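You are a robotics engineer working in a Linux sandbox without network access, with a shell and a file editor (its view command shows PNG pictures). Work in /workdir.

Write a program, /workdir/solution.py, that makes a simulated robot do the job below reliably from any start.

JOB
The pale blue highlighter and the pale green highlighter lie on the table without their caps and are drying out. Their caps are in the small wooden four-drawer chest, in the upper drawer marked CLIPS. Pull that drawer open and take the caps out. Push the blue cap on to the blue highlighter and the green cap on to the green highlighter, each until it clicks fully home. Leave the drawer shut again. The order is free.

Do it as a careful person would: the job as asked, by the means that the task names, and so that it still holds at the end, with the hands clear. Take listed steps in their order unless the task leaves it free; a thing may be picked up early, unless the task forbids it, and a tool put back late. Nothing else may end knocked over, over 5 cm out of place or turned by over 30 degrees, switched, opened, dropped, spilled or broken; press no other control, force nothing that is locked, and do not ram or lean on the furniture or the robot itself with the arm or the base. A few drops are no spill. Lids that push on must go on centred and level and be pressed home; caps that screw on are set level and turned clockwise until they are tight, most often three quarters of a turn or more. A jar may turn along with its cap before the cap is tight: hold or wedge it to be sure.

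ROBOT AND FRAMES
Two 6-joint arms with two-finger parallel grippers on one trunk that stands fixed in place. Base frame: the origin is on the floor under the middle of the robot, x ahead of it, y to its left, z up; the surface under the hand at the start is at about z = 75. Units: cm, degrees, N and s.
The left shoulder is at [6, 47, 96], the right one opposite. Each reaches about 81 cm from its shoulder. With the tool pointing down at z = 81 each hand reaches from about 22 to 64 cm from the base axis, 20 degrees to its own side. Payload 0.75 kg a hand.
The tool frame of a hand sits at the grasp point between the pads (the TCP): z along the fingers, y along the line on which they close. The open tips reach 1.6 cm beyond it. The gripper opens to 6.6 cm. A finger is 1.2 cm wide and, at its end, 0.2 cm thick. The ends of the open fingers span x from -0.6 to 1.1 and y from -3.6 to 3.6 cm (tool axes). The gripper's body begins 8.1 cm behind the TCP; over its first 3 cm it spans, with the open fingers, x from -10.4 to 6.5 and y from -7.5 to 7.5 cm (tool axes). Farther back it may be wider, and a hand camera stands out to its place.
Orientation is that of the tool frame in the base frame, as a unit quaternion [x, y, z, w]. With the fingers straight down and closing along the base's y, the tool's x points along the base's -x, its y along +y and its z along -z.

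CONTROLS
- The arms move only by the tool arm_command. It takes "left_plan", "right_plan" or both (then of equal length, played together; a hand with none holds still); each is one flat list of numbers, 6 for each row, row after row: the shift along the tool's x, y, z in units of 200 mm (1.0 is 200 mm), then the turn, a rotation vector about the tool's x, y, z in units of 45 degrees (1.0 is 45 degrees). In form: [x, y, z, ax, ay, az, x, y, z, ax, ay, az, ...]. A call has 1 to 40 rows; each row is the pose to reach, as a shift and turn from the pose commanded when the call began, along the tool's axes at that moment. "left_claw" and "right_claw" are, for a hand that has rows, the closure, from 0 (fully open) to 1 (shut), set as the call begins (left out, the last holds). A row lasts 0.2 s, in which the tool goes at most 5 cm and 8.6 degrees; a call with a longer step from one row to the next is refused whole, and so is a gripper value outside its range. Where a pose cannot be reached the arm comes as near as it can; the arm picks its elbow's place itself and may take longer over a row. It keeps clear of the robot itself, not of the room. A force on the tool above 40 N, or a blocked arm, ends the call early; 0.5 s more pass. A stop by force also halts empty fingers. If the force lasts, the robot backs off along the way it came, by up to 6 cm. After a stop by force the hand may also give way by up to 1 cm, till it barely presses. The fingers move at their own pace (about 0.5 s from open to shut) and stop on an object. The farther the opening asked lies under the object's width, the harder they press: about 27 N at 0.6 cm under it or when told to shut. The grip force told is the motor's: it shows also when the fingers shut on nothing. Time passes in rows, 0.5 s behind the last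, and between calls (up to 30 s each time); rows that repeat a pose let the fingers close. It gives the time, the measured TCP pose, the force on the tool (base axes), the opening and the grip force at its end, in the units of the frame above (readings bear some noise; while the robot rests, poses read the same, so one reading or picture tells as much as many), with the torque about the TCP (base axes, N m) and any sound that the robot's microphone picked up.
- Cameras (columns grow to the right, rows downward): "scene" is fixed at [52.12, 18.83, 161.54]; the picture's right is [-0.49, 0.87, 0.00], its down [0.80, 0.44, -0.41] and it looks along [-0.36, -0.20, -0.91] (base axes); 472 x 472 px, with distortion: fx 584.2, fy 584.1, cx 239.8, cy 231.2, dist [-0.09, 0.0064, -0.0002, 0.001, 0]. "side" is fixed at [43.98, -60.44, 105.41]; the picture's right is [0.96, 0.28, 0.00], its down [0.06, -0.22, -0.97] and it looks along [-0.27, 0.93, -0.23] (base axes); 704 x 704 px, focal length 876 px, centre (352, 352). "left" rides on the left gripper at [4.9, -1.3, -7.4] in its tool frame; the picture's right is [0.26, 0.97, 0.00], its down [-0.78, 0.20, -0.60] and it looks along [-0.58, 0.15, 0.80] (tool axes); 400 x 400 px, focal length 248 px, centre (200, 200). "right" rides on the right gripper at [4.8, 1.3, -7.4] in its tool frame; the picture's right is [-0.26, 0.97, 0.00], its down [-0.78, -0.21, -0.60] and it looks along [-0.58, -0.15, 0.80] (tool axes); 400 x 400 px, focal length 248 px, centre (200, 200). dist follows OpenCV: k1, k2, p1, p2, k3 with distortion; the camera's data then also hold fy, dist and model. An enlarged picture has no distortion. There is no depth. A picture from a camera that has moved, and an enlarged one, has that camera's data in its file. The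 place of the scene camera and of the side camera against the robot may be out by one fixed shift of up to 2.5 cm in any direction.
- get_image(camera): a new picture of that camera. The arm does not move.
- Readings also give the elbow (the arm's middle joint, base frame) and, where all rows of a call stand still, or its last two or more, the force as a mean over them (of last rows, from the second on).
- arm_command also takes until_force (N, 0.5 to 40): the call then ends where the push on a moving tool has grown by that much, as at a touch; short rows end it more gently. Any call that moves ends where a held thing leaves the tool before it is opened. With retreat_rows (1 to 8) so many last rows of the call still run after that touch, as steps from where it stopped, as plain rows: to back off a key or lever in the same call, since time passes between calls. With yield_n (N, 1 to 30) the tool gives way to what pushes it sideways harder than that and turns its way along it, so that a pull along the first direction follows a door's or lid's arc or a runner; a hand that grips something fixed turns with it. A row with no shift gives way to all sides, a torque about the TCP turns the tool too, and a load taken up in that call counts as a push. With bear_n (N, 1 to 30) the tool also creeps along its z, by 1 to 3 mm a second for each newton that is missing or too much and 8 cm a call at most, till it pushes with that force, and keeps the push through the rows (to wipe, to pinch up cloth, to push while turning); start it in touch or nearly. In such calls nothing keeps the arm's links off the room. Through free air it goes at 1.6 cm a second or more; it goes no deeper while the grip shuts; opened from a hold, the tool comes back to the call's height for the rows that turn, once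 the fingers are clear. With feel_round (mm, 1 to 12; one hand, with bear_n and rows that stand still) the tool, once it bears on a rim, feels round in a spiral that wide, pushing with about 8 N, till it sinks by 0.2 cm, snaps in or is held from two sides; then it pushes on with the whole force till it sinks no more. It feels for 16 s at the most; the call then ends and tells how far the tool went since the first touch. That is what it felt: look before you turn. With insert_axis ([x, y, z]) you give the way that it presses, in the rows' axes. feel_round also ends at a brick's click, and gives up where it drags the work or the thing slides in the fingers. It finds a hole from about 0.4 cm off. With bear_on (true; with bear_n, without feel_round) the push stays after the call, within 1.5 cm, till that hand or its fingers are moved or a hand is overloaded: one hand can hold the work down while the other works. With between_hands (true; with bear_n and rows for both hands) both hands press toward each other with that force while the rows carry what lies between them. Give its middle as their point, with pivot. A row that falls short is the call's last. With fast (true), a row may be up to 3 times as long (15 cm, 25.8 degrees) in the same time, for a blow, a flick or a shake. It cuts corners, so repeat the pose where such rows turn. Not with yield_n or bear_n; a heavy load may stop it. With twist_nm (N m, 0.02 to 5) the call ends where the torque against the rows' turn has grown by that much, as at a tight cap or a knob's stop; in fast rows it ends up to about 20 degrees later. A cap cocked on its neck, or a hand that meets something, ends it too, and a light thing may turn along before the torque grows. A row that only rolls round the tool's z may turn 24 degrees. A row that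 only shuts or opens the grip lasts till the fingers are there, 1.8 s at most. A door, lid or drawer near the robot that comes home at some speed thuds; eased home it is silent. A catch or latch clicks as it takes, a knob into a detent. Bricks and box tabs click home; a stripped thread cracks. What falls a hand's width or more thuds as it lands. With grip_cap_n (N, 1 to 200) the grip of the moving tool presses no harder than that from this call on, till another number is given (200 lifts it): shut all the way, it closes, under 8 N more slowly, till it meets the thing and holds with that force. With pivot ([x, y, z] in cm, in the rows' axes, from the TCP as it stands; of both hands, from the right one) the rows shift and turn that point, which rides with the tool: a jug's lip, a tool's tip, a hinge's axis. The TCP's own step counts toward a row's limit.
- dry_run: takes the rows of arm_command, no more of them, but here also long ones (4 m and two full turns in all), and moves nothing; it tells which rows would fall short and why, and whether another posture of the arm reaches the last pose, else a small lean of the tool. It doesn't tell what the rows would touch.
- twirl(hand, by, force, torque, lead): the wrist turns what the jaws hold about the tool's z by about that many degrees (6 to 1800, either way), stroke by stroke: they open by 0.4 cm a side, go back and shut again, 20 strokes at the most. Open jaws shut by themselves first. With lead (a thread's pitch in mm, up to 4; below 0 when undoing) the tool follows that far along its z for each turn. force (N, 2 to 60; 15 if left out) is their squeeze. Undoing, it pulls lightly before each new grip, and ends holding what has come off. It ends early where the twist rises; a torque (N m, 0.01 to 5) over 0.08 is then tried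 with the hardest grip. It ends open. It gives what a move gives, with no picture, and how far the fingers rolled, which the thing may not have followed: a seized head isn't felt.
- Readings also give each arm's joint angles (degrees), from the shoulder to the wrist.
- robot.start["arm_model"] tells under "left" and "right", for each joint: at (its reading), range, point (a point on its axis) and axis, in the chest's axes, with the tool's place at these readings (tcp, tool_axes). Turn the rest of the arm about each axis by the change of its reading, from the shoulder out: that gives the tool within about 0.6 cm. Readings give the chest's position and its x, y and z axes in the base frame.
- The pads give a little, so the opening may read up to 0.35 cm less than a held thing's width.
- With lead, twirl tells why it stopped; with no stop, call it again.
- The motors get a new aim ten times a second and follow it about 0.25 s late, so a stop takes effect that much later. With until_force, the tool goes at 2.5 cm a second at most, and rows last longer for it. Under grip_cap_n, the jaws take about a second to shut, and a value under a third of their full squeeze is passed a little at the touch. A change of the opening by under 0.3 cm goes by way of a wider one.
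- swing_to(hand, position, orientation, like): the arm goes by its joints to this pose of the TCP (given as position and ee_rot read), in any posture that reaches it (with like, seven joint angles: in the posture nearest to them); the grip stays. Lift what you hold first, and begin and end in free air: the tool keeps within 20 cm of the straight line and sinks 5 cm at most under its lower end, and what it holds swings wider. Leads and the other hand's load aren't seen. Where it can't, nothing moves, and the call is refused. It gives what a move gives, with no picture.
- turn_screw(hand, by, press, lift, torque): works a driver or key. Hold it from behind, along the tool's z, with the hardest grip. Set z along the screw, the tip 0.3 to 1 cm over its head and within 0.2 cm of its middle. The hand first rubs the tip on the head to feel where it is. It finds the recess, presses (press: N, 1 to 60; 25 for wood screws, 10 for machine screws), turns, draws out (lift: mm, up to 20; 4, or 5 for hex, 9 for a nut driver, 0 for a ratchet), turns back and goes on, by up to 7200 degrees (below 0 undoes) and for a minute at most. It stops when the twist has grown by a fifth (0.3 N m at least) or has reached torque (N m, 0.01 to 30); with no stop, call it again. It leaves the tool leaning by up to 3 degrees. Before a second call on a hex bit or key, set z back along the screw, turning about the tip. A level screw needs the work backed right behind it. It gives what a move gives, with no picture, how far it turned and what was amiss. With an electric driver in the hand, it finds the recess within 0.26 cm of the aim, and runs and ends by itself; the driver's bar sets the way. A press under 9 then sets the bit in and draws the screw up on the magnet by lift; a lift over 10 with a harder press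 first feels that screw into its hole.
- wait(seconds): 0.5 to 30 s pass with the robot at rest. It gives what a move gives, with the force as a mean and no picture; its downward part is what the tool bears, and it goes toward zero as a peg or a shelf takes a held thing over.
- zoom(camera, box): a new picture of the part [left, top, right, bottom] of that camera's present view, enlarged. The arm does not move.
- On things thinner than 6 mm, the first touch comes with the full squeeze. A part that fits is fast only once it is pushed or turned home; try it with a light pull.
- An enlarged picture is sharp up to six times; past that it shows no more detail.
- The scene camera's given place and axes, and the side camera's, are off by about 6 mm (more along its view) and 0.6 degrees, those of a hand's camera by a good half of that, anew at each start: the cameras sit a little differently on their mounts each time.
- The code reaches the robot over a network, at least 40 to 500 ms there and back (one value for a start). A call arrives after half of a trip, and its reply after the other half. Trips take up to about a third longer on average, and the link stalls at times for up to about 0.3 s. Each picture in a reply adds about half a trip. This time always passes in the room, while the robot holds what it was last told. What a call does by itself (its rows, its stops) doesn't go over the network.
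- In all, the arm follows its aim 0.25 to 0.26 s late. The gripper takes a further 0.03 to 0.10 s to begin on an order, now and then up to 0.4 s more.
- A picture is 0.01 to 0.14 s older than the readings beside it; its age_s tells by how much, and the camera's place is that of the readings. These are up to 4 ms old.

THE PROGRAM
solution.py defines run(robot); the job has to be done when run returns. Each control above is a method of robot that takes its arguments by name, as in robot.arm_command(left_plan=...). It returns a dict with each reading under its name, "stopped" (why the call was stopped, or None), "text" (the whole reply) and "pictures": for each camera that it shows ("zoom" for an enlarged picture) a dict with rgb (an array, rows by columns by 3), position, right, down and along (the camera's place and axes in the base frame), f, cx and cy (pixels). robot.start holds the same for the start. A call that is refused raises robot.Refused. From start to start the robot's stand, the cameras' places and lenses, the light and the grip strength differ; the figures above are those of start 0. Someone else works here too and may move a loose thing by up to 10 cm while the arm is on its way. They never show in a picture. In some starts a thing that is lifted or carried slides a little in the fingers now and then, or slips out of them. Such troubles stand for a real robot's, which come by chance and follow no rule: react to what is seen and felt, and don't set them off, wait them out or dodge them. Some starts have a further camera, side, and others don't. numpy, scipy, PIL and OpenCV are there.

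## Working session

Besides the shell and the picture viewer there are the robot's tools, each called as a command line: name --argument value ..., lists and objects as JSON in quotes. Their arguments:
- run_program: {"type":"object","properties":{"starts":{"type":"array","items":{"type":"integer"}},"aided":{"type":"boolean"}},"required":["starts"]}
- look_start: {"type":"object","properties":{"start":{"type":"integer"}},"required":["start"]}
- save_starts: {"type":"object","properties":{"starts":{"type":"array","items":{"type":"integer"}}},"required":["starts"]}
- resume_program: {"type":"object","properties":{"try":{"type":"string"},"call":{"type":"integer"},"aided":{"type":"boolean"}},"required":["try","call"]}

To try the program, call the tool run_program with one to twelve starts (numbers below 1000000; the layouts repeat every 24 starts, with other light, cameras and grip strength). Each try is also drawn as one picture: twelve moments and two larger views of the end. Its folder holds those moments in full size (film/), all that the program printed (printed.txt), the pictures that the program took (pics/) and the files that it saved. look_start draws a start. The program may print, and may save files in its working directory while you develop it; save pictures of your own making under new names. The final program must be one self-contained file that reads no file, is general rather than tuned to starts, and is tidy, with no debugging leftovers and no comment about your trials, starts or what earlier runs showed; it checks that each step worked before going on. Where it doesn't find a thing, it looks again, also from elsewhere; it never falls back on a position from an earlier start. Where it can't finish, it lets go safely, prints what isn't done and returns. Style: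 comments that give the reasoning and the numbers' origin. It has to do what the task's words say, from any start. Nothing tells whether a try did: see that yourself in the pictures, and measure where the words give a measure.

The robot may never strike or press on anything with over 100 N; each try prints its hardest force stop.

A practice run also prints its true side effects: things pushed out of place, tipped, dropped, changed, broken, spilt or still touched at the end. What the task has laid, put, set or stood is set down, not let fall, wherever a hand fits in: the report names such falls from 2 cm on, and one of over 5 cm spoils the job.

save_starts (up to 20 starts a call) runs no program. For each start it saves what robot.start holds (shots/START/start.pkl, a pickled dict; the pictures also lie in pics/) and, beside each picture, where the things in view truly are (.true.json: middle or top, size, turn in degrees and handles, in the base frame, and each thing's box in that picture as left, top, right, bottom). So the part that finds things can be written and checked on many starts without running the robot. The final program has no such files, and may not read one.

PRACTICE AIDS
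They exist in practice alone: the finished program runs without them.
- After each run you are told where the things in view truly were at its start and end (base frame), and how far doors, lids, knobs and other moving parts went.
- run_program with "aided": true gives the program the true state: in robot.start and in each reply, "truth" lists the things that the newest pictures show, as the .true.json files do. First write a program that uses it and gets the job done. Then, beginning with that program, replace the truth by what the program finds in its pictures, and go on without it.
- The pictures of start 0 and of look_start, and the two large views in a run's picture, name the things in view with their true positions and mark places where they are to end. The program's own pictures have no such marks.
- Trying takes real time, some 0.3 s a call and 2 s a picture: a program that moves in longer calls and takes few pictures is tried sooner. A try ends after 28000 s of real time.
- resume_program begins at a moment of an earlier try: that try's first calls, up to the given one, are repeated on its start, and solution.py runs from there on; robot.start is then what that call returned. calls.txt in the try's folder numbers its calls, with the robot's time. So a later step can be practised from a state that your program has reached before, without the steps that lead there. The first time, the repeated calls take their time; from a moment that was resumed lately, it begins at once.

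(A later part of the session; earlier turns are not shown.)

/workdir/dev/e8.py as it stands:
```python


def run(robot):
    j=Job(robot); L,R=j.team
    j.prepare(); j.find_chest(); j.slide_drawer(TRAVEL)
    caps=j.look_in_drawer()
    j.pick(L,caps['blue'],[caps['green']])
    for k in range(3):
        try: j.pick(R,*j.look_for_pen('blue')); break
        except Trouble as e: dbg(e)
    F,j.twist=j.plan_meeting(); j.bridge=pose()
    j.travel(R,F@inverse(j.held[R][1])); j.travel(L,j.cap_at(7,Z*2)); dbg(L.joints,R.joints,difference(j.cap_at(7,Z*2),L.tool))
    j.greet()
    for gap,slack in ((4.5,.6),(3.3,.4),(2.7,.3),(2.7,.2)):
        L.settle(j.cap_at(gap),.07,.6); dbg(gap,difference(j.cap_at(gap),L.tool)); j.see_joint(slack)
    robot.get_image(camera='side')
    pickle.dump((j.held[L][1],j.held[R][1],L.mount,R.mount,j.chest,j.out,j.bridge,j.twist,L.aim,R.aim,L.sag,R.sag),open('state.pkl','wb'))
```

View /workdir/pics/m.png

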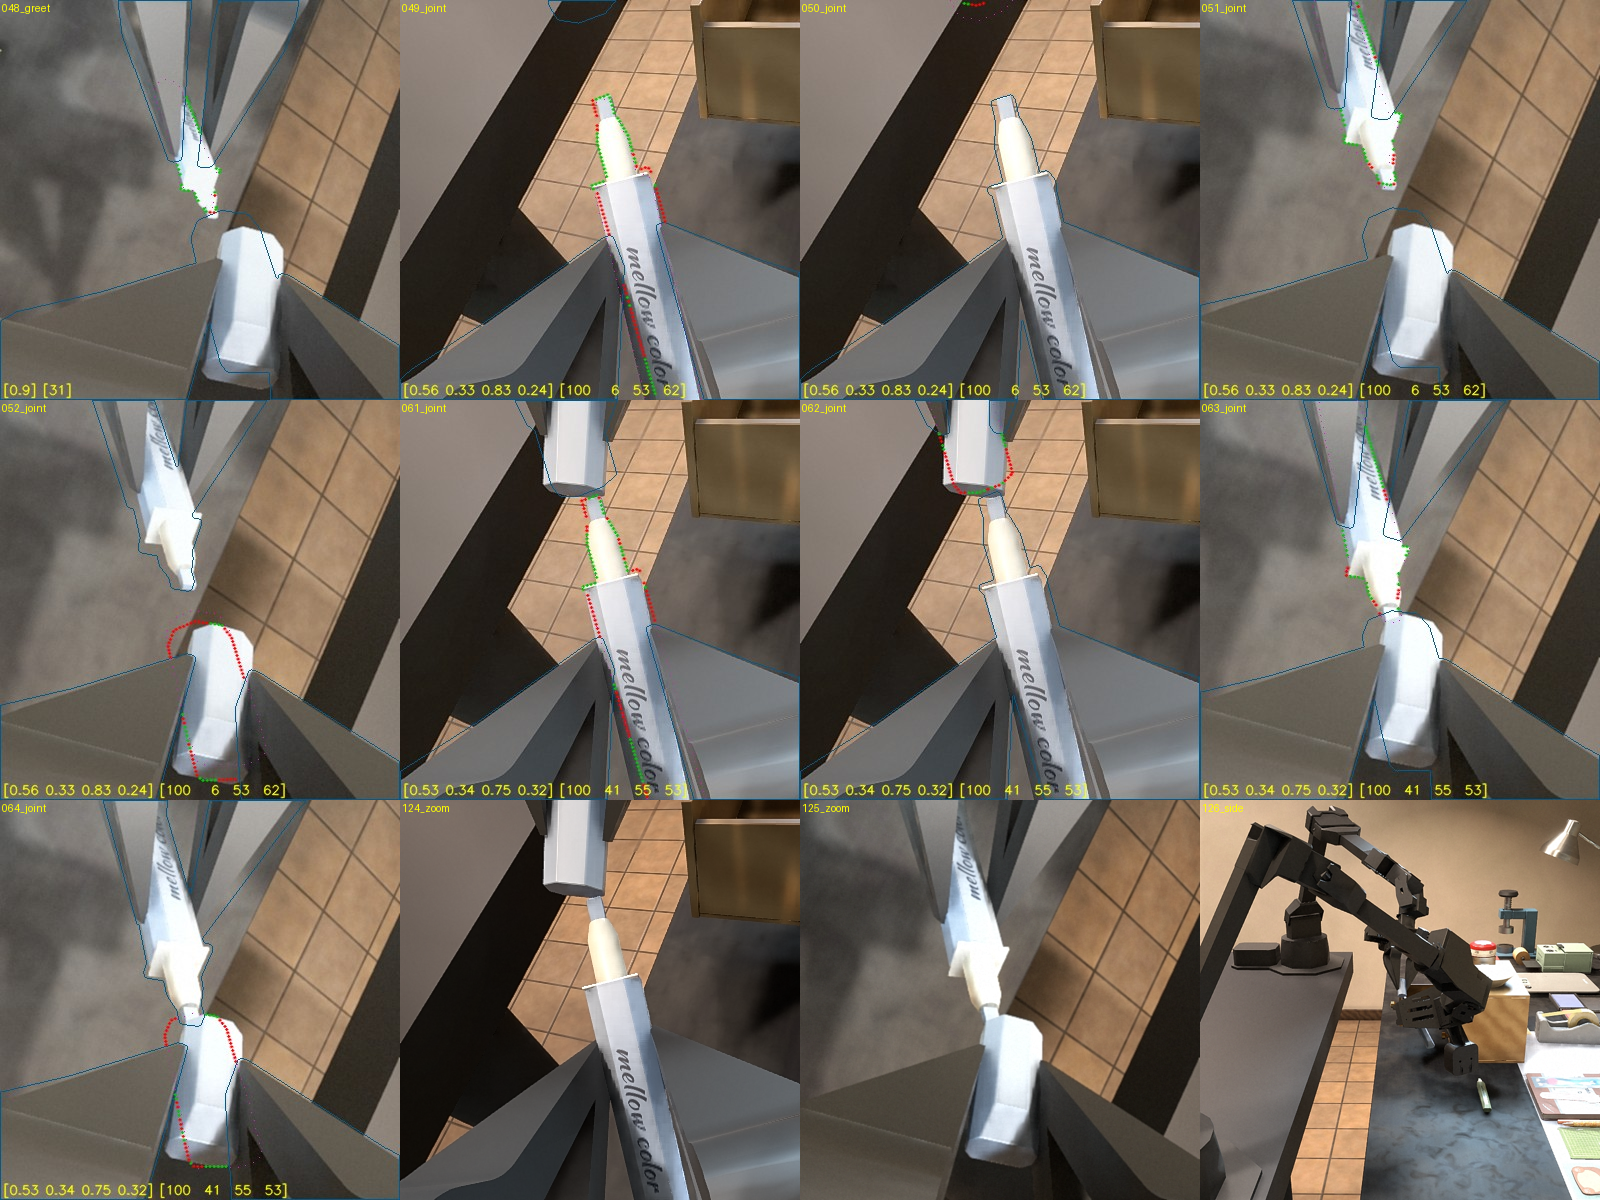

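```bash
cd /workdir; wc -l dev/p*.py dev/e8.py dev/hooks.py; cat dev/p0_geom.py dev/p1_fit.py
```

```text
   66 dev/p0_geom.py
  182 dev/p1_fit.py
   55 dev/p2_shapes.py
  186 dev/p3_arm.py
  165 dev/p4_find.py
   55 dev/p5_plan.py
  281 dev/p6_task.py
   17 dev/e8.py
   64 dev/hooks.py
 1071 total
import copy

import cv2
import numpy as np
from scipy.ndimage import gaussian_filter1d, map_coordinates
from scipy.spatial.transform import Rotation

X, Y, Z = np.eye(3)


# ---------------------------------------------------------------- poses (4 x 4 matrices; cm, degrees)

def turn(vector):
    return Rotation.from_rotvec(vector, degrees=True).as_matrix()


def turn_vector(matrix):
    return Rotation.from_matrix(matrix).as_rotvec(degrees=True)


def unit(vector):
    return np.asarray(vector, float) / np.linalg.norm(vector)


def angle(a, b):
    return np.degrees(np.arccos(np.clip(unit(a) @ unit(b), -1, 1)))


def pose(position=(0, 0, 0), axes=np.eye(3)):
    result = np.eye(4)
    result[:3, :3], result[:3, 3] = axes, position
    return result


def inverse(frame):
    return pose(-frame[:3, :3].T @ frame[:3, 3], frame[:3, :3].T)


def carry(frame, points):
    """Points given in the frame, in the axes that the frame itself is given in."""
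    return np.asarray(points, float) @ frame[:3, :3].T + frame[:3, 3]


def moved(frame, shift, rotation=(0, 0, 0)):
    """The frame shifted, and turned about its own origin, both along the outer axes."""
    return pose(frame[:3, 3] + shift, turn(rotation) @ frame[:3, :3])


def nudged(frame, step):
    """The frame shifted by step[:3] and turned by step[3:6] along its own axes."""
    return frame @ pose(step[:3], turn(step[3:6]))


def difference(goal, frame):
    """The shift and the turn, as one vector of six, with which moved() takes the frame to the goal."""
    return np.r_[goal[:3, 3] - frame[:3, 3], turn_vector(goal[:3, :3] @ frame[:3, :3].T)]


def heading(vector):
    return np.degrees(np.arctan2(vector[1], vector[0]))


def hand_axes(yaw, lean):
    """Fingers down and closing along y, then leant with the tips forward, then turned about the vertical."""
    return turn(Z * yaw) @ turn(-Y * lean) @ np.diag([-1.0, 1.0, -1.0])


# ---------------------------------------------------------------- pictures and the fit of shapes to their edges

class Picture:
    """A picture with its camera; .frame has the columns right, down, along and place."""

    def __init__(self, data):
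        u, _, v = np.linalg.svd(np.column_stack([data["right"], data["down"], data["along"]]))
        self.frame = pose(data["position"], u @ v)
        self.f, self.centre = data["f"], np.array([data["cx"], data["cy"]])
        self.k1 = data["dist"][0] if "dist" in data else 0.0
        self.rgb = np.asarray(data["rgb"], np.float32)
        self.size = len(self.rgb)
        self.hidden = []  # convex solids that hide what lies behind them, in the frame's outer axes

    def without(self, solids):
        result = copy.copy(self)
        result.hidden = self.hidden + list(solids)
        return result

    def project(self, points):
        local = (np.asarray(points, float) - self.frame[:3, 3]) @ self.frame[:3, :3]
        flat = local[..., :2] / np.maximum(local[..., 2:], 0.5)
        if self.k1:
            flat = flat * (1 + self.k1 * np.minimum((flat ** 2).sum(-1, keepdims=True), 1.0))
        return flat * self.f + self.centre

    def ray(self, pixel):
        return unit(self.frame[:3, :3] @ np.r_[(np.asarray(pixel) - self.centre) / self.f, 1.0])

    def inside(self, pixels, margin=0):
        return ((pixels > margin) & (pixels < self.size - margin)).all(-1)

    def mask(self, solids, grow=0):
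        result = np.zeros((self.size, self.size), np.uint8)
        for solid in solids:
            hull = cv2.convexHull(np.round((self.project(solid) - 0.5) * 8).astype(np.int32))
            cv2.fillConvexPoly(result, hull, 1, shift=3)
        kernel = cv2.getStructuringElement(cv2.MORPH_ELLIPSE, (2 * abs(grow) + 1,) * 2)
        return (cv2.dilate if grow > 0 else cv2.erode)(result, kernel) > 0

    def resample(self, image, points):
        """What the image (of this picture's size) shows at a grid of points in space; 0 outside it."""
        pixels = (self.project(points) - 0.5).astype(np.float32)
        return cv2.remap(image.astype(np.float32), pixels[..., 0], pixels[..., 1], cv2.INTER_LINEAR)


def sample(image, pixels, order=1):
    return map_coordinates(image, [pixels[..., 1] - 0.5, pixels[..., 0] - 0.5], order=order, mode="nearest")


def outline(picture, solids, frame, spacing=4.0):
    """Points on the outline of convex solids given in the frame, with their outward normals in the picture."""
    hulls = []
    for solid in solids:
        pixels = picture.project(carry(frame, solid))
        order = cv2.convexHull(pixels.astype(np.float32), returnPoints=False).ravel()
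        side = np.roll(pixels[order], -1, 0) - pixels[order]
        length = np.linalg.norm(side, axis=1) + 1e-9
        hulls.append((solid[order], pixels[order], np.c_[side[:, 1], -side[:, 0]] / length[:, None], length))
    points, normals = [], []
    for corners, _, normal, length in hulls:
        ends = np.cumsum(length)
        along = np.arange(spacing / 2, ends[-1], max(spacing, ends[-1] / 600))
        k = np.searchsorted(ends, along)
        share = 1 - (ends[k] - along) / length[k]
        local = corners[k] + share[:, None] * (np.roll(corners, -1, 0)[k] - corners[k])
        pixels = picture.project(carry(frame, local))
        free = np.ones(len(k), bool)
        for other, other_pixels, other_normal, _ in hulls:
            if other is not corners:
                free &= ((pixels[:, None] - other_pixels) * other_normal).sum(-1).max(1) > 1.5
        points.append(local[free])
        normals.append(normal[k][free])
    return np.vstack(points), np.vstack(normals)


class Sight:
    """A shape in one picture, where a measure drawn from the colours falls off across the shape's outline."""

    def __init__(self, picture, solids, measure, contrast, margin=3):
        self.picture, self.solids, self.contrast = picture, solids, contrast
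        self.image = measure(cv2.GaussianBlur(picture.rgb, (0, 0), 0.8))
        self.blocked = picture.mask(picture.hidden, margin)

    def edges(self, frame, reach):
        """Outline points in view, their normals, where the steepest fall near each lies, and if it is clear."""
        points, normals = outline(self.picture, self.solids, frame)
        pixels = self.picture.project(carry(frame, points))
        keep = self.picture.inside(pixels, 3) & ~sample(self.blocked, pixels, 0)
        points, normals, pixels = points[keep], normals[keep], pixels[keep]
        steps = np.arange(-reach - 2, reach + 2.01, 0.5)
        line = pixels[:, None] + steps[:, None] * normals[:, None]
        side = normals[:, None, ::-1] * (1.5, -1.5)
        profile = sum(sample(self.image, line + k * side) for k in (-1, 0, 1)) / 3
        fall = -2 * gaussian_filter1d(profile, 1.5, axis=1, order=1, mode="nearest")
        fall[sample(self.blocked, line, 0) | ~self.picture.inside(line, 1)] = 0
        peak = (fall >= np.roll(fall, 1, 1)) & (fall >= np.roll(fall, -1, 1)) & (np.abs(steps) <= reach)
        score = fall * peak * (1 - 0.5 * (steps / reach) ** 2)
        best, rows = np.clip(score.argmax(1), 1, len(steps) - 2), np.arange(len(points))
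        before, top, after = (fall[rows, best + k] for k in (-1, 0, 1))
        offset = steps[best] + np.clip(0.25 * (before - after) / np.minimum(before - 2 * top + after, -1e-9), -0.5, 0.5)
        return points, normals, pixels + offset[:, None] * normals, (score[rows, best] > 0) & (top > self.contrast)

    def sweep(self, guesses, axes, reach, step):
        """The guess, shifted by up to reach (three numbers) along the axes, with most contrast across its outline."""
        shifts = box(*(np.arange(-(r // s), r // s + 1) * s for r, s in zip(reach, step))) @ axes.T
        best, found = -np.inf, None
        for guess in guesses:
            points, normals = outline(self.picture, self.solids, guess, 7.0)
            pixels = self.picture.project(carry(guess, points) + shifts[:, None])
            across = normals * max(2.5, 0.8 * min(step) * self.picture.f / np.linalg.norm((guess - self.picture.frame)[:3, 3]))
            fall = sample(self.image, pixels - across, 0) - sample(self.image, pixels + across, 0)
            score = (np.clip(fall, 0, 20 * self.contrast) * (self.picture.inside(pixels) & ~sample(self.blocked, pixels, 0))).mean(-1)
            if score.max() > best:
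                best, found = score.max(), moved(guess, shifts[score.argmax()])
        return found


class Fit:
    """Finds the numbers x that lay shapes on their edges.

    place(x) gives one frame for each sight; spread is how far each number is expected to lie from 0. For each
    sight .seen counts its outline points in view and .share tells which part of them has an edge within 1.5 px.
    """

    EDGE_NOISE = 2.0  # px; well over one point's scatter, since neighbours along an edge err together

    def __init__(self, sights, place, spread, reaches, start=None):
        spread = np.asarray(spread, float)
        x = np.zeros(len(spread)) if start is None else np.array(start, float)
        for reach in reaches:
            edges = [sight.edges(frame, reach) for sight, frame in zip(sights, place(x))]

            def misses(values):
                return np.concatenate([((sight.picture.project(carry(frame, points)) - found) * normals).sum(1)
                                       for sight, frame, (points, normals, found, _) in zip(sights, place(values), edges)])

            clear = np.concatenate([edge[3] for edge in edges])
            miss = misses(x)
            slope = np.column_stack([(misses(x + step) - miss) / 1e-3 for step in np.diag(spread * 1e-3)])
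            step = np.zeros(len(x))
            for width in np.geomspace(1.5 * reach, max(1.0, reach / 4), 6):
                weight = clear / (1 + ((miss + slope @ step) / width) ** 2) ** 2 / max(self.EDGE_NOISE, reach / 2) ** 2
                normal = slope.T @ (weight[:, None] * slope) + np.eye(len(x))
                step = -np.linalg.solve(normal, slope.T @ (weight * miss) + x / spread)
            x = x + step * spread
        good = np.split(clear & (np.abs(misses(x)) < 1.5), np.cumsum([len(edge[0]) for edge in edges])[:-1])
        self.x, self.frames = x, place(x)
        self.doubt = np.sqrt(np.diag(np.linalg.inv(normal))) * spread
        self.seen = np.array([len(part) for part in good])
        self.share = np.array([part.sum() / max(len(part), 1) for part in good])


def brightness(rgb):
    return np.log(rgb.mean(-1) + 12)


def darkness(rgb):
    return -brightness(rgb)


def blueness(rgb):
    """Wood and brass reflect little blue, so paper and pale plastic stand out against them in it."""
    return np.log(rgb[..., 2] + 12)


def woodness(rgb):
    """Red less blue, against the brightness round about: a ratio pixel by pixel would shift blurred edges."""
    return (rgb[..., 0] - rgb[..., 2]) / cv2.GaussianBlur(rgb[..., 0] + rgb[..., 2] + 20, (0, 0), 8)



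def coolness(rgb):
    """Pale blue and pale green against wood, however each is shaded."""
    return np.log((rgb[..., 1] + rgb[..., 2]) / 2 + 8) - np.log(rgb[..., 0] + 8)


def narrowing(picture, point, slack):
    """Reaches for a fit, in px: from what a slack of so many cm comes to at that point, down to 3."""
    widest = max(slack * picture.f / np.linalg.norm(point - picture.frame[:3, 3]), 3)
    return np.r_[np.geomspace(widest, 3, 6), 3]
```

```bash
cd /workdir; cat dev/p2_shapes.py dev/p3_arm.py
```

```text
# ---------------------------------------------------------------- shapes (measured in enlarged pictures)

TABLE = 75.0


def box(xs, ys, zs):
    return np.array([(x, y, z) for x in xs for y in ys for z in zs], float)


def stacked(*sections):
    """A convex solid through cross-sections, each given as (z, corners in x and y)."""
    return np.array([(x, y, z) for z, corners in sections for x, y in corners])


def circle(diameter):
    around = np.radians(np.arange(0, 360, 15))
    return diameter / 2 * np.c_[np.cos(around), np.sin(around)]


def octagon(*corners):
    return [(i * x, j * y) for x, y in corners for i in (-1, 1) for j in (-1, 1)]


# Pen and cap share one frame once the cap is home: its origin is at the pen's shoulder and the cap's mouth, z runs
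# from the pen's tail to the cap's closed end, x across the thin way and y across the wide way.
THIN, WIDE, BARREL, NOSE, CAP_LENGTH = 1.2, 1.5, 9.1, 2.2, 3.6
OCTAGON, CAP_END = octagon((THIN / 2, 0.34), (0.26, WIDE / 2)), octagon((0.42, 0.55), (0.18, WIDE / 2))
PEN = [stacked((-BARREL, OCTAGON), (-0.1, OCTAGON)),
       box((-THIN / 2, THIN / 2), (-WIDE / 2, WIDE / 2), (-0.1, 0)),
       stacked((0, circle(0.85)), (1.1, circle(0.85)), (1.65, circle(0.55))),
       box((-0.12, 0.12), (-0.22, 0.22), (1.65, NOSE))]
CAP = [stacked((0, OCTAGON), (2.75, OCTAGON), (CAP_LENGTH, CAP_END))]
CAPPED = [stacked((-BARREL, OCTAGON), (2.75, OCTAGON), (CAP_LENGTH, CAP_END))]

# The chest's frame has its origin at the foot of the front's middle, x into the chest, y to the left and z up.
CHEST = box((0, 15), (-12.5, 12.5), (0, 15))
COLUMN, ROW = 6.1, 7.2  # the drawers lie this far to either side of the middle, and this far above each other
LABEL_Z, KNOB_Z = 12.88, 10.5  # of the upper drawers: the label's middle and that of the knob's head
LABEL = box((-0.08,), (-2.5, 2.5), (-0.75, 0.75))
LABELS = [LABEL + (0, y, z) for y in (-COLUMN, COLUMN) for z in (LABEL_Z, LABEL_Z - ROW)]
TRAVEL, DRAWER_FLOOR = 11.0, 8.2
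FRONT, TRAY = box((0, 0.65), (-5.7, 5.7), (7.85, 14.3)), box((0.65, 12), (-5.5, 5.5), (7.85, 13.5))

TIP = np.array([0.42, 0.0, 1.61])  # the middle of the fingers' ends in the tool frame


def fingers(opening):
    """In the tool frame: the fingers' ends, which have straight edges, and hulls round their roots."""
    def solid(side, *levels):  # each level: the way back from the tip, the way back that sets its width, thickness
        return np.array([(x, side * (opening / 2 + y), TIP[2] - back) for back, spread, thick in levels
                         for x in (-0.07 - 0.35 * spread, 0.91 + 0.2 * spread) for y in (0.1 * back, thick)])
    return ([solid(side, (0, 0, 0.15), (4, 4, 1.98)) for side in (-1, 1)],
            [solid(side, (3.7, 3.7, 1.85), (5, 5.5, 2.4), (6.2, 6.6, 2.6), (9, 6, 2.7)) for side in (-1, 1)])


# ---------------------------------------------------------------- the arms

class Trouble(Exception):
    """A step did not work out."""


class Arm:
    """One arm with its hand and camera. Its poses are as its own motors read them, which is up to 2 cm and 6 degrees
    from the truth; so whatever it must meet exactly is found with its own camera from close by."""

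    JOINTS = [0, 1, 3, 4, 5, 6]  # the readings' third entry is no joint
    STICK = np.array([0.15, 1.0, 0.48, 0.2, 0.27, 0.2])  # degrees by which each joint's aim must lead before it moves
    FULL = 6.6  # the widest opening

    def __init__(self, robot, side, team):
        self.robot, self.side, self.team = robot, side, team
        self.model = {key: np.array(value) for key, value in robot.start["arm_model"][side].items()}
        self.trunk = np.array(robot.start["chest position"], float)
        self.note(robot.start)
        self.aim, self.sag = self.tool, np.zeros(6)
        self.given_mount = inverse(self.tool) @ Picture(robot.start["pictures"][side]).frame
        self.mount = self.given_mount
        self.lens = Picture(robot.start["pictures"][side])

    def note(self, reply):
        self.tool = pose(reply[self.side + "_position"], Rotation.from_quat(reply[self.side + "_ee_rot"]).as_matrix())
        self.joints = np.array(reply[self.side + "_joint angles"], float)[self.JOINTS]
        self.opening = reply[self.side + "_opening"]
        self.force = np.array(reply[self.side + "_contact_force"], float)

    def kinematics(self, joints):
        """The tool's pose at these joint angles, and how it shifts and turns with each."""
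        frame, lines = pose(self.trunk), []
        for value, k in zip(joints, self.JOINTS):
            axis, point = unit(self.model["axis"][k]), self.model["point"][k]
            lines.append((frame[:3, :3] @ axis, carry(frame, point)))
            rotation = turn(axis * (value - self.model["at"][k]))
            frame = frame @ pose(point - rotation @ point, rotation)
        tool = frame @ pose(self.model["tcp"], self.model["tool_axes"].T)
        axes, points = np.array(lines).transpose(1, 0, 2)
        return tool, np.vstack([np.radians(np.cross(axes, tool[:3, 3] - points)).T, axes.T])

    def follow(self, path):
        """The joint angles and their effects along a path of poses, and whether all of it is within reach."""
        joints, states, within = self.joints, [], True
        low, high = self.model["range"][self.JOINTS].T
        for goal in path:
            for _ in range(3):
                tool, effect = self.kinematics(joints)
                step = np.linalg.solve(effect.T @ effect + 1e-4 * np.eye(6), effect.T @ difference(goal, tool))
                joints = joints + np.clip(step, -10, 10)
            within &= np.abs(step).max() < 0.5 and (joints > low + 3).all() and (joints < high - 3).all()
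            states.append((joints, effect))
        return states, within

    def route(self, goal, pace):
        """Poses on the straight way to the goal, turning the long way round where the wrist's stop bars the short."""
        shift, short = np.split(difference(goal, self.tool), 2)
        size = np.linalg.norm(short)
        routes = []
        for rotation in [short] + ([short * (1 - 360 / size)] if size > 45 else []):
            count = int(np.ceil(max(np.linalg.norm(shift) / pace, np.linalg.norm(rotation) / 6, 1)))
            path = [moved(self.tool, shift * share, rotation * share) for share in np.linspace(0, 1, count + 1)]
            routes.append((path, *self.follow(path)))
            if routes[-1][2]:
                return routes[-1]
        return routes[0]

    def reaches(self, goal):
        return self.route(goal, 5.0)[2]

    def play(self, aims, opening=None, **options):
        """Sends poses as rows."""
        for first in range(0, len(aims), 40):
            part = aims[first:first + 40]
            rows = [inverse(self.aim) @ aim for aim in part]
            order = {self.side + "_plan": [float(value) for row in rows
                                           for value in np.r_[row[:3, 3] / 20, turn_vector(row[:3, :3]) / 45]]}
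            if opening is not None:
                order[self.side + "_claw"] = float(np.clip(1 - opening / self.FULL, 0, 1))
            reply = self.robot.arm_command(**order, **options)
            for arm in self.team:
                arm.note(reply)
            self.aim = part[-1]
            if reply["stopped"] or np.linalg.norm(self.aim[:3, 3] - self.tool[:3, 3]) > 5:
                self.aim = self.tool  # after a stop, or out of reach, the robot aims where the arm has got to
                break
        return reply

    def move(self, goal, pace=2.0, opening=None, **options):
        """Goes straight to the goal at so many cm a row. Each joint's aim leads by what the joint needs to move."""
        path, states, _ = self.route(goal, pace)
        first, effect = states[0]
        lead = np.clip((self.lag(effect) - self.sag) / self.STICK, -1, 1)
        anchor, aims = first, []
        for place, (joints, effect) in zip(path[1:], states[1:]):
            going = np.abs(joints - anchor) > 0.04
            lead, anchor = np.where(going, np.sign(joints - anchor), lead), np.where(going, joints, anchor)
            aims.append(moved(place, *np.split(effect @ (self.sag + lead * self.STICK), 2)))
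        reply = self.play(spread_out(self.aim, aims + aims[-1:]), opening, **options)
        if not reply["stopped"]:
            joints, effect = self.follow([self.tool])[0][0]
            lag = self.lag(effect)
            went = (np.abs(joints - first) > 0.1) & going
            self.sag = np.clip(np.where(went, lag - lead * self.STICK, np.clip(self.sag, lag - self.STICK, lag + self.STICK)), -2, 2)
        return reply

    def lag(self, effect):
        return np.linalg.solve(effect.T @ effect + 1e-4 * np.eye(6), effect.T @ difference(self.aim, self.tool))

    def settle(self, goal, within=0.1, pace=2.0, opening=None):
        """Moves to the goal and corrects until the reading is that near it."""
        for _ in range(4):
            self.move(goal, pace, opening)
            opening = None
            if np.linalg.norm(goal[:3, 3] - self.tool[:3, 3]) < within:
                return

    def push(self, shift, pace=0.5, **options):
        """Shifts the aim itself, so that a force that the hand already exerts is kept."""
        count = int(np.ceil(max(np.linalg.norm(shift) / pace, 1)))
        return self.play([moved(self.aim, np.multiply(shift, k / count)) for k in range(1, count + 1)], **options)

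    def grip(self, opening, **options):
        """Sets the fingers and waits for them: they need up to 0.5 s to begin and 0.5 s to go."""
        return self.play([self.aim] * 5, opening, **options)

    def look(self, at=None):
        """A picture from the hand, enlarged round the given points if there are any."""
        if at is None:
            data = self.robot.get_image(camera=self.side)["pictures"][self.side]
        else:
            self.lens.frame = self.tool @ self.mount
            data = self.robot.zoom(camera=self.side, box=window(self.lens, at))["pictures"]["zoom"]
        picture = Picture(data)
        picture.tool = picture.frame @ inverse(self.given_mount)
        picture.frame = picture.tool @ self.mount
        picture.hidden = [carry(picture.tool, solid) for part in fingers(self.opening) for solid in part]
        return picture

    def learn_mount(self, views):
        """Finds where the camera really sits from where the fingers show in views, given as (picture, opening)."""
        camera = self.mount[:3, 3]

        def fingers_frame(x):
            return pose(camera + x[:3], turn(x[3:])) @ pose(-camera)

        def sights(x, margin):
            result = []
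            for picture, opening in views:
                ends, roots = fingers(opening)
                own = copy.copy(picture)
                own.frame, own.hidden = self.mount, [carry(fingers_frame(x), root) for root in roots]
                result.append(Sight(own, ends, darkness, 0.08, margin))
            return result

        fit, x = None, np.zeros(6)
        for margin, reaches in ((14, (28, 20, 14, 10)), (6, (10, 6, 4, 3))):
            fit = Fit(sights(x, margin), lambda v: [fingers_frame(v)] * len(views), [0.35] * 6, reaches, x)
            x = fit.x
        if fit.share.mean() < 0.4:
            return False
        self.mount = inverse(fit.frames[0]) @ self.mount
        return True


def spread_out(start, aims):
    """The poses, with more put between those that lie too far apart for one row (5 cm, 8.6 degrees)."""
    result = []
    for aim in aims:
        shift, rotation = np.split(difference(aim, start), 2)
        count = int(np.ceil(max(np.linalg.norm(shift) / 4.5, np.linalg.norm(rotation) / 8, 1)))
        result += [moved(start, shift * k / count, rotation * k / count) for k in range(1, count + 1)]
        start = aim
    return result


def window(picture, points):
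    """The square part of a picture that holds the points, enlarging six times at most."""
    pixels = np.clip(picture.project(np.reshape(points, (-1, 3))), 0, picture.size)
    low, high = pixels.min(0), pixels.max(0)
    size = int(np.clip((high - low).max(), picture.size / 6 + 1, picture.size - 1))
    left, top = np.clip((low + high - size) / 2, 0, picture.size - size).astype(int).tolist()
    return [left, top, left + size, top + size]
```

```bash
cd /workdir; cat dev/p4_find.py dev/p5_plan.py
```

```text
# ---------------------------------------------------------------- finding the chest

def spot_chest(picture):
    """The chest's frame, roughly, where the picture best matches a wooden front with four paper labels; or None."""
    wood = [(0, y, z) for y in (-11.5, -10, -2, 0, 2, 10, 11.5) for z in np.arange(1, 14.1, 1.45)]
    wood += [(0, side * COLUMN + y, LABEL_Z - row + z) for side in (-1, 1) for row in (0, ROW)
             for y in (-2, 2) for z in (-4.5, -1.7, 1.5)]
    paper = [label.mean(0) + (0, y, 0) for label in LABELS for y in np.linspace(-2, 2, 7)]
    beside = [(0, y, z) for y in (-13.7, 13.7) for z in range(0, 13, 2)] + [(-1, y, -0.7) for y in range(-12, 13, 2)]
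    points = np.vstack([wood, paper, beside])
    pattern = np.repeat([1.0, 0.3, 0.0], [len(wood), len(paper), len(beside)])
    image = woodness(cv2.GaussianBlur(picture.rgb, (0, 0), 2.5))
    hidden = picture.mask(picture.hidden, 4)
    places = picture.frame[:3, 3] * (1, 1, 0) + box(np.arange(6, 40, 1.0), np.arange(-22, 22, 0.8), TABLE + np.arange(-4, 4.1))
    best, found = 0.62, None
    for yaw in (-20, -10, 0, 10, 20):
        pixels = picture.project(places[:, None] + points @ turn(Z * yaw).T)
        column, row = np.clip(pixels, 0, picture.size - 1).astype(int).transpose(2, 0, 1)
        score = correlation(image[row, column], pattern, picture.inside(pixels) & ~hidden[row, column])
        if score.max() > best:
            best, found = score.max(), pose(places[score.argmax()], turn(Z * yaw))
    return found


def correlation(values, pattern, seen):
    """Of each row of values with the pattern, over the part seen, and marked down where that part is small."""
    count = seen.sum(-1, keepdims=True) + 1e-6
    a, b = ((v - (v * seen).sum(-1, keepdims=True) / count) * seen for v in (values, pattern))
    return (a * b).sum(-1) / np.sqrt((a * a).sum(-1) * (b * b).sum(-1) + 1e-6) * seen.mean(-1) ** 0.4


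def paper(rgb):
    """Paper against wood, with the lettering (strokes of under 9 px) filled in."""
    return cv2.morphologyEx(blueness(rgb), cv2.MORPH_CLOSE, np.ones((9, 9), np.uint8))


def fit_chest(picture, chest, column, out, play, slack):
    """The chest's frame, and how far its upper drawer in that column stands out, from labels and outlines.

    The drawer is believed to be out by so much, give or take play; the chest to be there, give or take slack.
    """
    drawer = chest @ pose((-out, column, 0))
    hidden = [carry(chest, box((0, 17), (-14, 14), (15, 20)))]  # the top has no outline against the table
    parts = []  # each a sight, and whether it moves with the drawer
    if out > 1:
        hidden.append(carry(drawer, box((0, out), (-6.3, 6.3), (7.2, 15))))
        parts.append((Sight(picture.without([carry(chest, CHEST)]), [FRONT, TRAY], woodness, 0.015), True))
    if carry(inverse(drawer), picture.frame[:3, 3])[0] < -4:  # seen edgewise, a label tells nothing
        parts.append((Sight(picture, [LABEL + Z * LABEL_Z], paper, 0.03), True))
    parts += [(Sight(picture.without(hidden), [label], paper, 0.03), False) for label in LABELS
              if not np.allclose(label.mean(0)[1:], (column, LABEL_Z))]
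    parts.append((Sight(picture.without(hidden), [CHEST], woodness, 0.012), False))
    knob = pose((0, 0, KNOB_Z))

    def place(x):
        frame = nudged(drawer @ knob, x) @ inverse(knob)
        return [frame if moves else frame @ pose((out + x[6], -column, 0)) for _, moves in parts]

    fit = Fit([sight for sight, _ in parts], place, [2, 2, 2, 5, 5, 5, play], narrowing(picture, carry(drawer, Z * KNOB_Z), slack))
    return fit, fit.frames[-1], out + fit.x[6]


def word_likeness(picture, label, word):
    """How well the ink on a label (given by the frame at its middle) correlates with the word in block letters."""
    ys, zs = np.meshgrid(np.linspace(2.2, -2.2, 132), np.linspace(0.56, -0.56, 34))
    sheet = picture.resample(brightness(picture.rgb), carry(label, np.stack([0 * ys, ys, zs], -1)))
    ink = cv2.morphologyEx(sheet, cv2.MORPH_BLACKHAT, np.ones((9, 9), np.uint8))
    letters = []
    for letter in word:  # the labels are typewritten, so all letters take up the same room
        cell = np.zeros((60, 70), np.uint8)
        cv2.putText(cell, letter, (20, 45), cv2.FONT_HERSHEY_SIMPLEX, 1.4, 255, 3)
        left, top, width, height = cv2.boundingRect(cell)
        margin = max(4, 14 - width // 2)
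        letters.append(cv2.resize(cell[top:top + height, left - margin:left + width + margin], (20, 30), interpolation=cv2.INTER_AREA))
    written = np.pad(np.hstack(letters), 4).astype(np.float32)
    return max(cv2.matchTemplate(cv2.GaussianBlur(ink, (0, 0), 1.5),
                                 cv2.GaussianBlur(cv2.resize(written, (width, height), interpolation=cv2.INTER_AREA), (0, 0), 1.5),
                                 cv2.TM_CCOEFF_NORMED).max() for width in range(70, 120, 2) for height in range(20, 34, 2))


# ---------------------------------------------------------------- finding pens and caps

class Thing:
    """A pen or a cap as one picture shows it."""

    def __init__(self, picture, shape, guess, measure, spread, slack):
        self.shape, self.measure = shape, measure
        middle = pose(middle_of(shape))
        sight = Sight(picture, shape, measure, 0.02)
        self.fit = Fit([sight], lambda x: [nudged(guess @ middle, x) @ inverse(middle)], spread,
                       narrowing(picture, carry(guess, middle[:3, 3]), slack))
        self.frame, self.share, self.seen = self.fit.frames[0], self.fit.share[0], self.fit.seen[0]
        self.middle = carry(self.frame, middle[:3, 3])
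        self.whole = self.seen > 0.8 * len(outline(picture, shape, self.frame)[0])
        body = picture.rgb[picture.mask([carry(self.frame, shape[0])], -1) & ~sight.blocked]
        body = body[body.max(-1) < 250]  # overexposed parts have lost their hue
        self.tint = np.log(body[:, 2].sum() / body[:, 1].sum()) if len(body) > 8 else np.nan  # blue over green


def middle_of(shape):
    return (np.vstack(shape).min(0) + np.vstack(shape).max(0)) / 2


LYING = [turn(Z * yaw) @ turn(Y * 90) for yaw in range(0, 360, 6)]
STANDING = [turn(Z * yaw) for yaw in range(0, 180, 30)]


def search(picture, mask, ground, kinds, measure):
    """The things that rest on the ground (a frame with z up) and fill the mask. Kinds are (shape, ways to rest)."""
    hidden = picture.mask(picture.hidden, 3)
    mask, things = mask & ~hidden, []
    camera = carry(inverse(ground), picture.frame[:3, 3])
    for _ in range(8):
        pixels = np.argwhere(mask)[:, ::-1]
        pixels = pixels[::max(len(pixels) // 1200, 2)] + 0.5
        rays = np.c_[(pixels - picture.centre) / picture.f, np.ones(len(pixels))] @ (ground[:3, :3].T @ picture.frame[:3, :3]).T
        rays = rays[rays[:, 2] < -0.6 * np.linalg.norm(rays, axis=1)]  # a flatter view tells too little
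        if len(rays) < 10:
            break
        filled = np.where(hidden, 0.5, cv2.GaussianBlur(mask.astype(np.float32), (0, 0), 1.0))
        tried = []
        for shape, ways in kinds:
            corners = shape[0][:8] * (0.8, 0.8, 0)
            low, high = np.vstack(shape)[:, 2].min(), shape[0][:, 2].max()
            inner = np.vstack([corners[k % 2::2] + Z * z for k, z in enumerate(np.linspace(low + 0.2, high - 0.2, 8))])
            inner = np.vstack([inner] + [solid.mean(0) for solid in shape[2:] for _ in range(3)]) - middle_of(shape)
            height = -(np.vstack(shape) - middle_of(shape)).dot(ways[0][2]).min()
            places = camera + rays * ((height - camera[2]) / rays[:, 2:])
            scores = np.array([sample(filled, picture.project(carry(ground, places[:, None] + inner @ axes.T)), 0).mean(-1)
                               for axes in ways])
            # An upright cap fills its patch however it is turned, and a pen nearly so with its ends swapped.
            best = scores.max(1).argmax()
            for way in range(len(ways)) if ways is STANDING else (best, best - len(ways) // 2):
                if scores[way].max() > 0.7:
                    guess = ground @ pose(places[scores[way].argmax()], ways[way]) @ pose(-middle_of(shape))
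                    spread = [0.7, 0.7, 0.7, 2, 2, 20] if ways is STANDING else [0.7, 1, 1, 10, 5, 3]
                    tried.append(Thing(picture, shape, guess, measure, spread, 0.6))
        if not tried:
            break
        best = max(tried, key=lambda thing: thing.seen * (thing.share - 0.4))
        if best.share > 0.7 and best.whole:
            things.append(best)
        mask = mask & ~picture.mask([carry(best.frame, solid) for solid in best.shape], 4)
    return things


def on_table(picture):
    """Pens and caps on the table: pale things much brighter than the table on both sides of them."""
    rgb = cv2.GaussianBlur(picture.rgb, (0, 0), 1.0)
    size = int(2.8 * picture.f / (picture.frame[2, 3] - TABLE)) | 1
    around = cv2.morphologyEx(brightness(rgb), cv2.MORPH_OPEN, cv2.getStructuringElement(cv2.MORPH_ELLIPSE, (size, size)))
    mask = (brightness(rgb) - around > 0.4) & (coolness(rgb) > -0.15)
    return search(picture, mask, pose(Z * TABLE), [(PEN, LYING), (CAPPED, LYING), (CAP, LYING), (CAP, STANDING)], brightness)


def in_drawer(picture, drawer):
    """Caps in the open drawer: what is not wood-coloured, seen through its open top."""
    image = coolness(cv2.GaussianBlur(picture.rgb, (0, 0), 1.2))
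    inside = picture.mask([carry(drawer, box((0.7, TRAVEL), (-5.1, 5.1), (13.5,)))]) & ~picture.mask(picture.hidden, 3)
    if not inside.any():
        return []
    mask = inside & (image > np.median(image[inside]) + 0.17)
    return search(picture, mask, drawer @ pose(Z * DRAWER_FLOOR), [(CAP, STANDING), (CAP, LYING)], coolness)


# ---------------------------------------------------------------- room for the hands

BODY = box((-10.4, 6.5), (-7.5, 7.5), (-11.1, -8.1))  # the gripper's body, as the robot's data give it
CAMERA = box((3, 7), (-3, 3), (-9.4, -5.6))
WRIST = box((-4.5, 4.5), (-4.5, 4.5), (-26, -11))


def hand_points(opening):
    """Points all over a hand, in the tool frame; close together on the fingers, which go into tight places."""
    points = [box(*np.linspace(part.min(0), part.max(0), count).T) for part, count in ((BODY, 6), (CAMERA, 3), (WRIST, 4))]
    for part in fingers(opening):
        for solid in part:
            levels = solid.reshape(-1, 4, 3)
            rings = np.concatenate([np.linspace(a, b, 8) for a, b in zip(levels, levels[1:])])
            points += [rings.reshape(-1, 3), (rings[:, 1] + rings[:, 3]) / 2]
    return np.vstack(points)


def room(tools, points, obstacles):
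    """The least distance of points that ride with any of these poses from obstacles, given as (frame, box)."""
    points, least = np.vstack([carry(tool, points) for tool in tools]), np.inf
    for frame, solid in obstacles:
        local = carry(inverse(frame), points)
        beyond = np.maximum(solid.min(0) - local, local - solid.max(0))
        least = min(least, (np.linalg.norm(np.maximum(beyond, 0), axis=1) + np.minimum(beyond.max(1), 0)).min())
    return least


def hand_boxes(tool):
    return [(tool, part) for part in (BODY, CAMERA, WRIST, box((-2.2, 2.2), (-3.5, 3.5), (-8.1, -2.5)), box((-1, 1.5), (-2, 2), (-2.5, 1.6)))]


def furniture(chest, column, out):
    """The chest with what stands on it, its drawer, and the robot's own stand."""
    drawer = chest @ pose((-out, column, 0))
    return ([(pose(), box((-50, 16.5), (-100, 100), (0, 87))), (chest, box((-2, 0), (-7, 7), (2.5, 4)))]
            + [(chest, part) for part in (CHEST, box((2, 15), (-12.5, 12.5), (0, 17.5)), box((4.3, 15), (-12.5, 12.5), (0, 21)))]
            + [(drawer, part) for part in (FRONT, box((-2, 0), (-0.75, 0.75), (9.7, 11.3)), box((0, 12), (-5.5, 5.5), (7.4, 7.6)),
                                           box((0, 12), (-5.5, -5.1), (7.8, 13.5)), box((0, 12), (5.1, 5.5), (7.8, 13.5)))])


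def table(height):
    return pose(), box((-100, 200), (-200, 200), (0, height))


def tips_at(point, axes):
    return pose(point - axes @ TIP, axes)


def vantage(arm, target, distance, axes):
    """The pose from which the camera sees the target at that distance, just over the gap between the fingers."""
    camera = arm.mount[:3, 3]
    return pose(target - axes @ (camera + distance * unit(TIP + X - camera)), axes)
```

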